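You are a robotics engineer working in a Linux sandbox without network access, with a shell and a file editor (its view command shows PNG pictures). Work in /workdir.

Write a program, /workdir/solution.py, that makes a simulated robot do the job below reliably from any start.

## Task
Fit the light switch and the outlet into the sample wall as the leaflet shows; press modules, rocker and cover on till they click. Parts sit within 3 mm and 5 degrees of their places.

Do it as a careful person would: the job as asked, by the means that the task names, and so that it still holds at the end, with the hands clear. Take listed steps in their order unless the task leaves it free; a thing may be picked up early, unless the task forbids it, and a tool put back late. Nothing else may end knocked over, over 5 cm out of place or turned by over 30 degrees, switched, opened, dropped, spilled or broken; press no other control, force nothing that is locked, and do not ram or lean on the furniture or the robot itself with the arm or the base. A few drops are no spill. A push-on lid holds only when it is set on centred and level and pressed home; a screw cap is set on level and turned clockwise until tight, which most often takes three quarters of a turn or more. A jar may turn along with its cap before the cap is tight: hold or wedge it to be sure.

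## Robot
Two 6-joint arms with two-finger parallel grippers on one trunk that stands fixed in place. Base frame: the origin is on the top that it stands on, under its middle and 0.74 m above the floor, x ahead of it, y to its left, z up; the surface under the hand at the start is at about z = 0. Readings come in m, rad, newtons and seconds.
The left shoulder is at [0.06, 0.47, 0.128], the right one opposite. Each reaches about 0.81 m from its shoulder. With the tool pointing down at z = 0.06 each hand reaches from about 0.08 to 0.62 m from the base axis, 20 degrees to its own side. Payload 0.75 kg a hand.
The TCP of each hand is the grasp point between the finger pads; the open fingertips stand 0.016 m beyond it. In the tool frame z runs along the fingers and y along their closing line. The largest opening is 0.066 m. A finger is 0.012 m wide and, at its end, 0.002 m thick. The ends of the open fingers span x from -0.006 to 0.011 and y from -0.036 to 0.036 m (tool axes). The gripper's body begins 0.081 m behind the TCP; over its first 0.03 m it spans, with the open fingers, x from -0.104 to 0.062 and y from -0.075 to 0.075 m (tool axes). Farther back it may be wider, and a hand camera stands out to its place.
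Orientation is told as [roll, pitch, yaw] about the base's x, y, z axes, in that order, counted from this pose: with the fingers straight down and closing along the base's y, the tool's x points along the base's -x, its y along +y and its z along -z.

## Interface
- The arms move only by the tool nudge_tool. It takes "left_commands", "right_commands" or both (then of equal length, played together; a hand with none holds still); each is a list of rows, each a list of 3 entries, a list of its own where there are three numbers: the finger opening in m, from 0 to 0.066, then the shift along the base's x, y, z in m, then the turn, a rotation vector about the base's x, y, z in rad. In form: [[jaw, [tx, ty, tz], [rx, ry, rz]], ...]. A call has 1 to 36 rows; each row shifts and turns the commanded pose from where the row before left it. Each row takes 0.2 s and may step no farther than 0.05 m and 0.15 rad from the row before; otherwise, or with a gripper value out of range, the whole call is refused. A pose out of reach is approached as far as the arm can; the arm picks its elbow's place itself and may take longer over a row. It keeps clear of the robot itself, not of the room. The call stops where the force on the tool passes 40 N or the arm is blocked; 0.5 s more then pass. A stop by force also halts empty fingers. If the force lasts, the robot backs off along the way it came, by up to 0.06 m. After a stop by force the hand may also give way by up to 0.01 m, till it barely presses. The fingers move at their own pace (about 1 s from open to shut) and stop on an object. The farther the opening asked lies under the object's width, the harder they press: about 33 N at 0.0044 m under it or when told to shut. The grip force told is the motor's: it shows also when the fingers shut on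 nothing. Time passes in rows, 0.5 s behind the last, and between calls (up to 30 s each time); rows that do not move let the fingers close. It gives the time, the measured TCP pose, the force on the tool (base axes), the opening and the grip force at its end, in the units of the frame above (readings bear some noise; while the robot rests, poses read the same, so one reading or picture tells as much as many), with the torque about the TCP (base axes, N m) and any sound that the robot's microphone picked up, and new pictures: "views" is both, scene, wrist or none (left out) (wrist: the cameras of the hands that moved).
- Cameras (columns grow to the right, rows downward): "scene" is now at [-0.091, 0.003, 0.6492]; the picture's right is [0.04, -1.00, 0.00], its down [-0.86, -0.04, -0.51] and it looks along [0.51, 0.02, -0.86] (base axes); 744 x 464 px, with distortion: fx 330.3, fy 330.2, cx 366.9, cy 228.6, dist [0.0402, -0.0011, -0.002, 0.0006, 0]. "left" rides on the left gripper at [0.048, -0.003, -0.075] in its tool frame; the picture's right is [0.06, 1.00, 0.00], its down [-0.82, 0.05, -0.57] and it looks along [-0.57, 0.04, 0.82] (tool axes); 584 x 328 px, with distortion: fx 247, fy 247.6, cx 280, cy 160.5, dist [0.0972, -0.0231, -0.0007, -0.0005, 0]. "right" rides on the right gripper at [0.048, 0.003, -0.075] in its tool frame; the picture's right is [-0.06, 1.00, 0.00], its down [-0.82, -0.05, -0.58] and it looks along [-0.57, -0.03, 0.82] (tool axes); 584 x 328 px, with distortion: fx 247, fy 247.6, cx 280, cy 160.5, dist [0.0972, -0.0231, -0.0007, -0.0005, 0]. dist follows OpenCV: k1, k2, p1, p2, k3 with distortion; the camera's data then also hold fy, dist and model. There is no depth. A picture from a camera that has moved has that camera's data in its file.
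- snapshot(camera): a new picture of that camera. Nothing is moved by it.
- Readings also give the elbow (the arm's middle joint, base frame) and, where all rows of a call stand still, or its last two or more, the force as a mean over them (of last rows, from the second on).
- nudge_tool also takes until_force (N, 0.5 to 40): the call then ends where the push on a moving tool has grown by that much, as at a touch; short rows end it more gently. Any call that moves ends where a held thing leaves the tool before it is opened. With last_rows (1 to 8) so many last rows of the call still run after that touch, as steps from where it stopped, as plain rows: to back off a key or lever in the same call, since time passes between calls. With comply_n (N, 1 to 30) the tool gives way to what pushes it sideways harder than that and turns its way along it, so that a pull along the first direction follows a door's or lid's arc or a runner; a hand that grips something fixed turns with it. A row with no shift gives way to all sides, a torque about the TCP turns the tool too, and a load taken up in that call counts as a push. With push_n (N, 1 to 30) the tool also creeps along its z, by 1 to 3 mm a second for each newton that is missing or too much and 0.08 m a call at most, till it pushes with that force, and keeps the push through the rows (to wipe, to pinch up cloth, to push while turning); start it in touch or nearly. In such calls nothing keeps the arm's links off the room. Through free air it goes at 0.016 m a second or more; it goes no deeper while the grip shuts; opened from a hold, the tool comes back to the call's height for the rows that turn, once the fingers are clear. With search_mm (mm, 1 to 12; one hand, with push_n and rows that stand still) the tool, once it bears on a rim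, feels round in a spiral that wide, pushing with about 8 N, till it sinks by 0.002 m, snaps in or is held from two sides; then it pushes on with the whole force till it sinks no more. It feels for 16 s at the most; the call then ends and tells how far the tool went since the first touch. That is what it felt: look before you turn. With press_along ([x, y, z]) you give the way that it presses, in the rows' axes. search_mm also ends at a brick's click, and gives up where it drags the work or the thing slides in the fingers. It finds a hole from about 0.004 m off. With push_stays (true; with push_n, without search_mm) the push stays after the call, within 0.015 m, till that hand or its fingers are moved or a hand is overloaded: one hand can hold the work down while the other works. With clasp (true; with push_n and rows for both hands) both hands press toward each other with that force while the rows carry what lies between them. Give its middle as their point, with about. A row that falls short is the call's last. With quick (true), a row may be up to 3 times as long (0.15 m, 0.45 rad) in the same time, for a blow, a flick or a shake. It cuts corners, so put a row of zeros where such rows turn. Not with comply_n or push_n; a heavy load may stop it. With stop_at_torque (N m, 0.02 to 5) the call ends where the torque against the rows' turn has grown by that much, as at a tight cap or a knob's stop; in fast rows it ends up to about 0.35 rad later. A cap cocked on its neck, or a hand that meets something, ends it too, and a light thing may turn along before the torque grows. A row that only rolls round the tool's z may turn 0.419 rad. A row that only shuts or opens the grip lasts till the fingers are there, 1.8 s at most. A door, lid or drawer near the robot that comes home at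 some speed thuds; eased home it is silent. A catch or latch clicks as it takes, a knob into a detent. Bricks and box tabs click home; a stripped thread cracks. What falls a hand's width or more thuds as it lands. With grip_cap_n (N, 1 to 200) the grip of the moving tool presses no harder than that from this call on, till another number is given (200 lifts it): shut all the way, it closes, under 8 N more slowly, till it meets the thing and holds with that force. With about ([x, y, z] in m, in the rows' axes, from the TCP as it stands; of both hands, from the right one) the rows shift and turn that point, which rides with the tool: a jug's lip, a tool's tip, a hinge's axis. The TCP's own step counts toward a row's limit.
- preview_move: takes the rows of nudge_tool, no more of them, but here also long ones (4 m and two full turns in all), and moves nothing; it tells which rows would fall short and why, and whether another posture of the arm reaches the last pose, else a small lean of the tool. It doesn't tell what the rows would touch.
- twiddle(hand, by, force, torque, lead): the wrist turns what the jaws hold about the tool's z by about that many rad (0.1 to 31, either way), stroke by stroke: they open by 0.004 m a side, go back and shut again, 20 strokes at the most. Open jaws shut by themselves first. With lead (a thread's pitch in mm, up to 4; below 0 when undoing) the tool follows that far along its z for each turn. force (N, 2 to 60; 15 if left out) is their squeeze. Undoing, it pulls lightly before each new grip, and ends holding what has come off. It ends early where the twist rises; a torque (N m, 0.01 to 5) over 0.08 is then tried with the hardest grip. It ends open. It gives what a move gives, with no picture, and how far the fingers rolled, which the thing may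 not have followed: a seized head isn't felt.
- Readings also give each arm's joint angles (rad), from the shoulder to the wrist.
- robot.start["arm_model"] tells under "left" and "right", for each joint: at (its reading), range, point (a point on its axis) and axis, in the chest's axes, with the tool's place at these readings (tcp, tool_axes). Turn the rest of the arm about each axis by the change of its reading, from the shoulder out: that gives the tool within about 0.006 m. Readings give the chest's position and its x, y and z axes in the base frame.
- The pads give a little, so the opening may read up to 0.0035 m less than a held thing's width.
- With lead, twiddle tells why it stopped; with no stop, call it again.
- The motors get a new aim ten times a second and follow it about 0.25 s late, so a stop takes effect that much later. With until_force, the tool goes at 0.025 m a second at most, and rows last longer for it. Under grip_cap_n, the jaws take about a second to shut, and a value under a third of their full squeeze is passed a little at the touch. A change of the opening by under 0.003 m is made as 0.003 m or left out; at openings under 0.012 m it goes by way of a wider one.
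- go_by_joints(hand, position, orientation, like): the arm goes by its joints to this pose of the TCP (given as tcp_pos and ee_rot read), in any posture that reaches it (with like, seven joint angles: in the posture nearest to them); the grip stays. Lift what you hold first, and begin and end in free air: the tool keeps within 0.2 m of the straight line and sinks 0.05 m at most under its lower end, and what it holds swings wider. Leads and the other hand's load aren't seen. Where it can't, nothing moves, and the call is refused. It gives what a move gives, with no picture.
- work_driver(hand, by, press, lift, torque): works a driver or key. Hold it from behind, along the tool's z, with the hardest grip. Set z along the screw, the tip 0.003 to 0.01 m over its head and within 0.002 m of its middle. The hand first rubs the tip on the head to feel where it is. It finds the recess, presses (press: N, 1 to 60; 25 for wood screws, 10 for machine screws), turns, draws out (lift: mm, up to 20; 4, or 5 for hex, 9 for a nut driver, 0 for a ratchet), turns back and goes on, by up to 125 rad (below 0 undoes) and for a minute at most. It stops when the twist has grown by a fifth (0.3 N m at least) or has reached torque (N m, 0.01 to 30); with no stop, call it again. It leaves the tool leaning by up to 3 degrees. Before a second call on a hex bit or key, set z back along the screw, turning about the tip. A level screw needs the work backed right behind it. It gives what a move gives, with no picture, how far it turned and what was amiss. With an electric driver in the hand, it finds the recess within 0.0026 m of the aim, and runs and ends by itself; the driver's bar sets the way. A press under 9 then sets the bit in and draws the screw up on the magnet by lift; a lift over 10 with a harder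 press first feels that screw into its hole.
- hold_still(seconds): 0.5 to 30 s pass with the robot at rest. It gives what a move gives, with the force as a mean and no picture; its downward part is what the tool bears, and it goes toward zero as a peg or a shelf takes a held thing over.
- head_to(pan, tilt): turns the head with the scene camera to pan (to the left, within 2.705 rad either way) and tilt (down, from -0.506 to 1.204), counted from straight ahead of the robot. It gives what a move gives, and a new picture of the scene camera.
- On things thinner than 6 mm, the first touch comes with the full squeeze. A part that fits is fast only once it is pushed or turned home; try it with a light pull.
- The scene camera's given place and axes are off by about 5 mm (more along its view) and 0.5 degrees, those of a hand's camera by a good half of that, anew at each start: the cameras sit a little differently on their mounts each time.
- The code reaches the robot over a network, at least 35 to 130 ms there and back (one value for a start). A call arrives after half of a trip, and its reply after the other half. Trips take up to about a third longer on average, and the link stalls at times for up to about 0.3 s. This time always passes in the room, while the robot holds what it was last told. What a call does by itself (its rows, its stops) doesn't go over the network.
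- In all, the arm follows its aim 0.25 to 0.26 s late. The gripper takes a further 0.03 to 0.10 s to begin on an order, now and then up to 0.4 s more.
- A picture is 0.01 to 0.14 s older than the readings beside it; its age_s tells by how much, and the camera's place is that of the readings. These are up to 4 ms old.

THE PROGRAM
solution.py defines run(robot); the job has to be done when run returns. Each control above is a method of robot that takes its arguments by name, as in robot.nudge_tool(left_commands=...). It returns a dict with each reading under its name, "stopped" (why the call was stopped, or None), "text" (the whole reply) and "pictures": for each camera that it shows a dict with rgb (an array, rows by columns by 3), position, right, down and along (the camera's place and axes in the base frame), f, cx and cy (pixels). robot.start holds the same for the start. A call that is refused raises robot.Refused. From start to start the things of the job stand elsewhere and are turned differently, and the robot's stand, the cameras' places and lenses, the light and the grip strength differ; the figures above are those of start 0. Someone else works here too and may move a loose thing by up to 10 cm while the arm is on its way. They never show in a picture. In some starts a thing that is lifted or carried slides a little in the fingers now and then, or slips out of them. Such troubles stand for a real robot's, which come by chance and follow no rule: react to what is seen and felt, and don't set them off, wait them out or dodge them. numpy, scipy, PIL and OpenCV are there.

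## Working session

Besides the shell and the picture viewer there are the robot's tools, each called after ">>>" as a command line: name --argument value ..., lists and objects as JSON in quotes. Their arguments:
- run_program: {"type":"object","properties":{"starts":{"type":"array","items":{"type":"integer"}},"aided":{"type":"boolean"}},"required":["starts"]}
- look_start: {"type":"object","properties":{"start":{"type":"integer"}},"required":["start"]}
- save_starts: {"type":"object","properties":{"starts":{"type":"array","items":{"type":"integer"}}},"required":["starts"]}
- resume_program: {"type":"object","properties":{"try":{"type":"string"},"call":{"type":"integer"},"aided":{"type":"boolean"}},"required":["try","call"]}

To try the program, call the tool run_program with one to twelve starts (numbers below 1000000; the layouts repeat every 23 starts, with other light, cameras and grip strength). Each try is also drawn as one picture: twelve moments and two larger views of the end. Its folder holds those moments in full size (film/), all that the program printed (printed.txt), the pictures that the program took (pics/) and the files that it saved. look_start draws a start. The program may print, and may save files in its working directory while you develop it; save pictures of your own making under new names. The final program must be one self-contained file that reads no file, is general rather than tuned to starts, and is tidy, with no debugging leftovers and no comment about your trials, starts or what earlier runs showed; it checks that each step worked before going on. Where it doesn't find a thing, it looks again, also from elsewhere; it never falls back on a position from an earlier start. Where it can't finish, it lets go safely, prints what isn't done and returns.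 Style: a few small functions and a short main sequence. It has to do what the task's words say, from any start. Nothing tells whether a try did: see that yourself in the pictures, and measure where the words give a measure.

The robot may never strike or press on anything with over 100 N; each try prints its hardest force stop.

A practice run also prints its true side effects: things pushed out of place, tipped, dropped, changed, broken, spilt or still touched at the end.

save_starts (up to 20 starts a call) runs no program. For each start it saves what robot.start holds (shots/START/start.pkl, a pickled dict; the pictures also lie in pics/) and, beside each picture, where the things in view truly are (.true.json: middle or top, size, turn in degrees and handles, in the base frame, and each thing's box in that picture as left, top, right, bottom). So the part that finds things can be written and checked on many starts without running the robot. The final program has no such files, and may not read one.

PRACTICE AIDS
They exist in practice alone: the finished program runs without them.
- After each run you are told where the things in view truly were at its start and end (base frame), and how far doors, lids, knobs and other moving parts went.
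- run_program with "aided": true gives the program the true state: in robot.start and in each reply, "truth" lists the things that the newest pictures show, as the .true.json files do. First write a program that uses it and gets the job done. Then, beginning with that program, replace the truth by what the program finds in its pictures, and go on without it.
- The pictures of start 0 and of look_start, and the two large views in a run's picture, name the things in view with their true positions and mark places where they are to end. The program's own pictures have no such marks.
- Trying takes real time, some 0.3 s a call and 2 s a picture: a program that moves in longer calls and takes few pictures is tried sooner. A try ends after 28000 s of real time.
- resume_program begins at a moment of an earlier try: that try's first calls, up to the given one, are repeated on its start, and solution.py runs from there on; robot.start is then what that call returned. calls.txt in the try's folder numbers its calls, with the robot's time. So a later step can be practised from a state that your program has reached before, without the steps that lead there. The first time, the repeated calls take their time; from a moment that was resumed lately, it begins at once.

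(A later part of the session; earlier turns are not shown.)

View /workdir/dev/a.png

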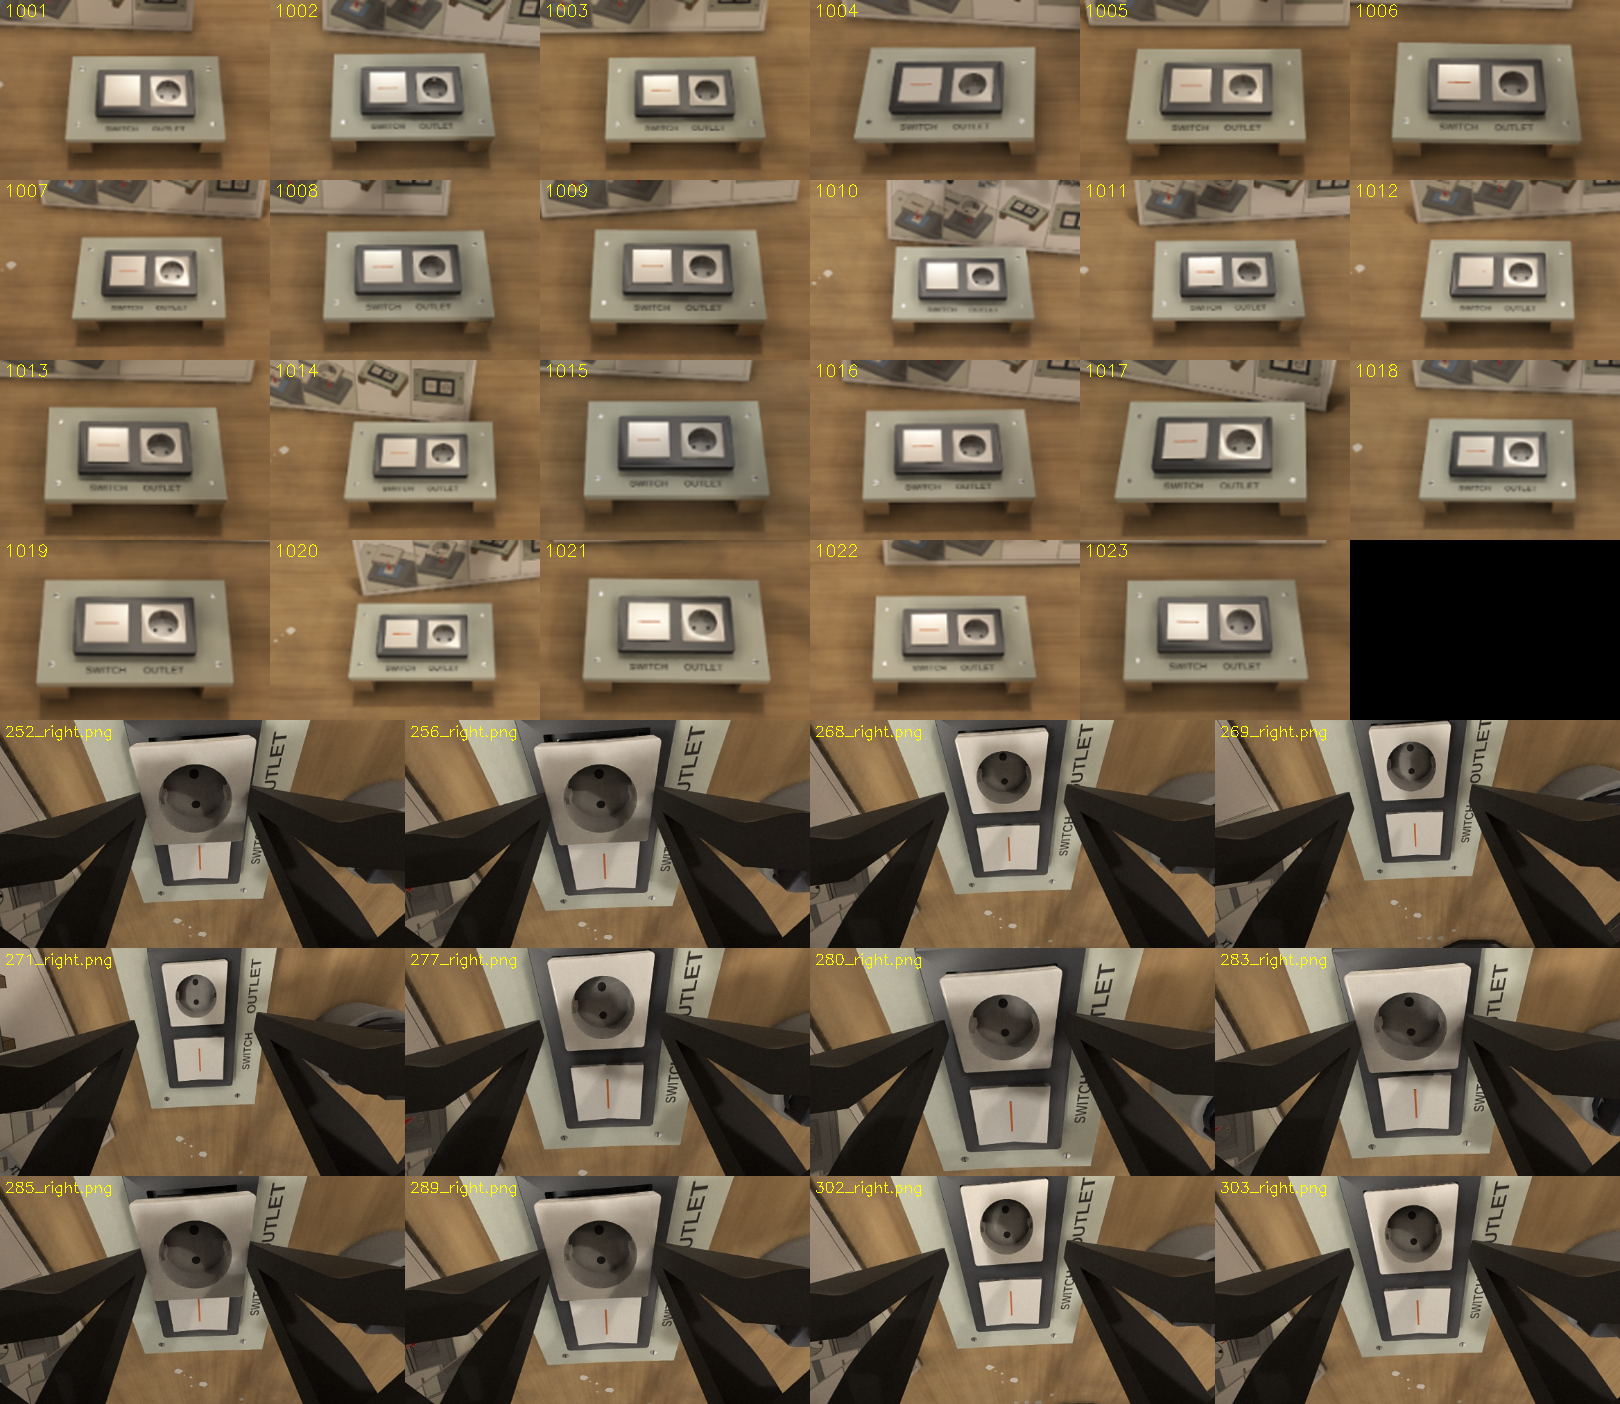

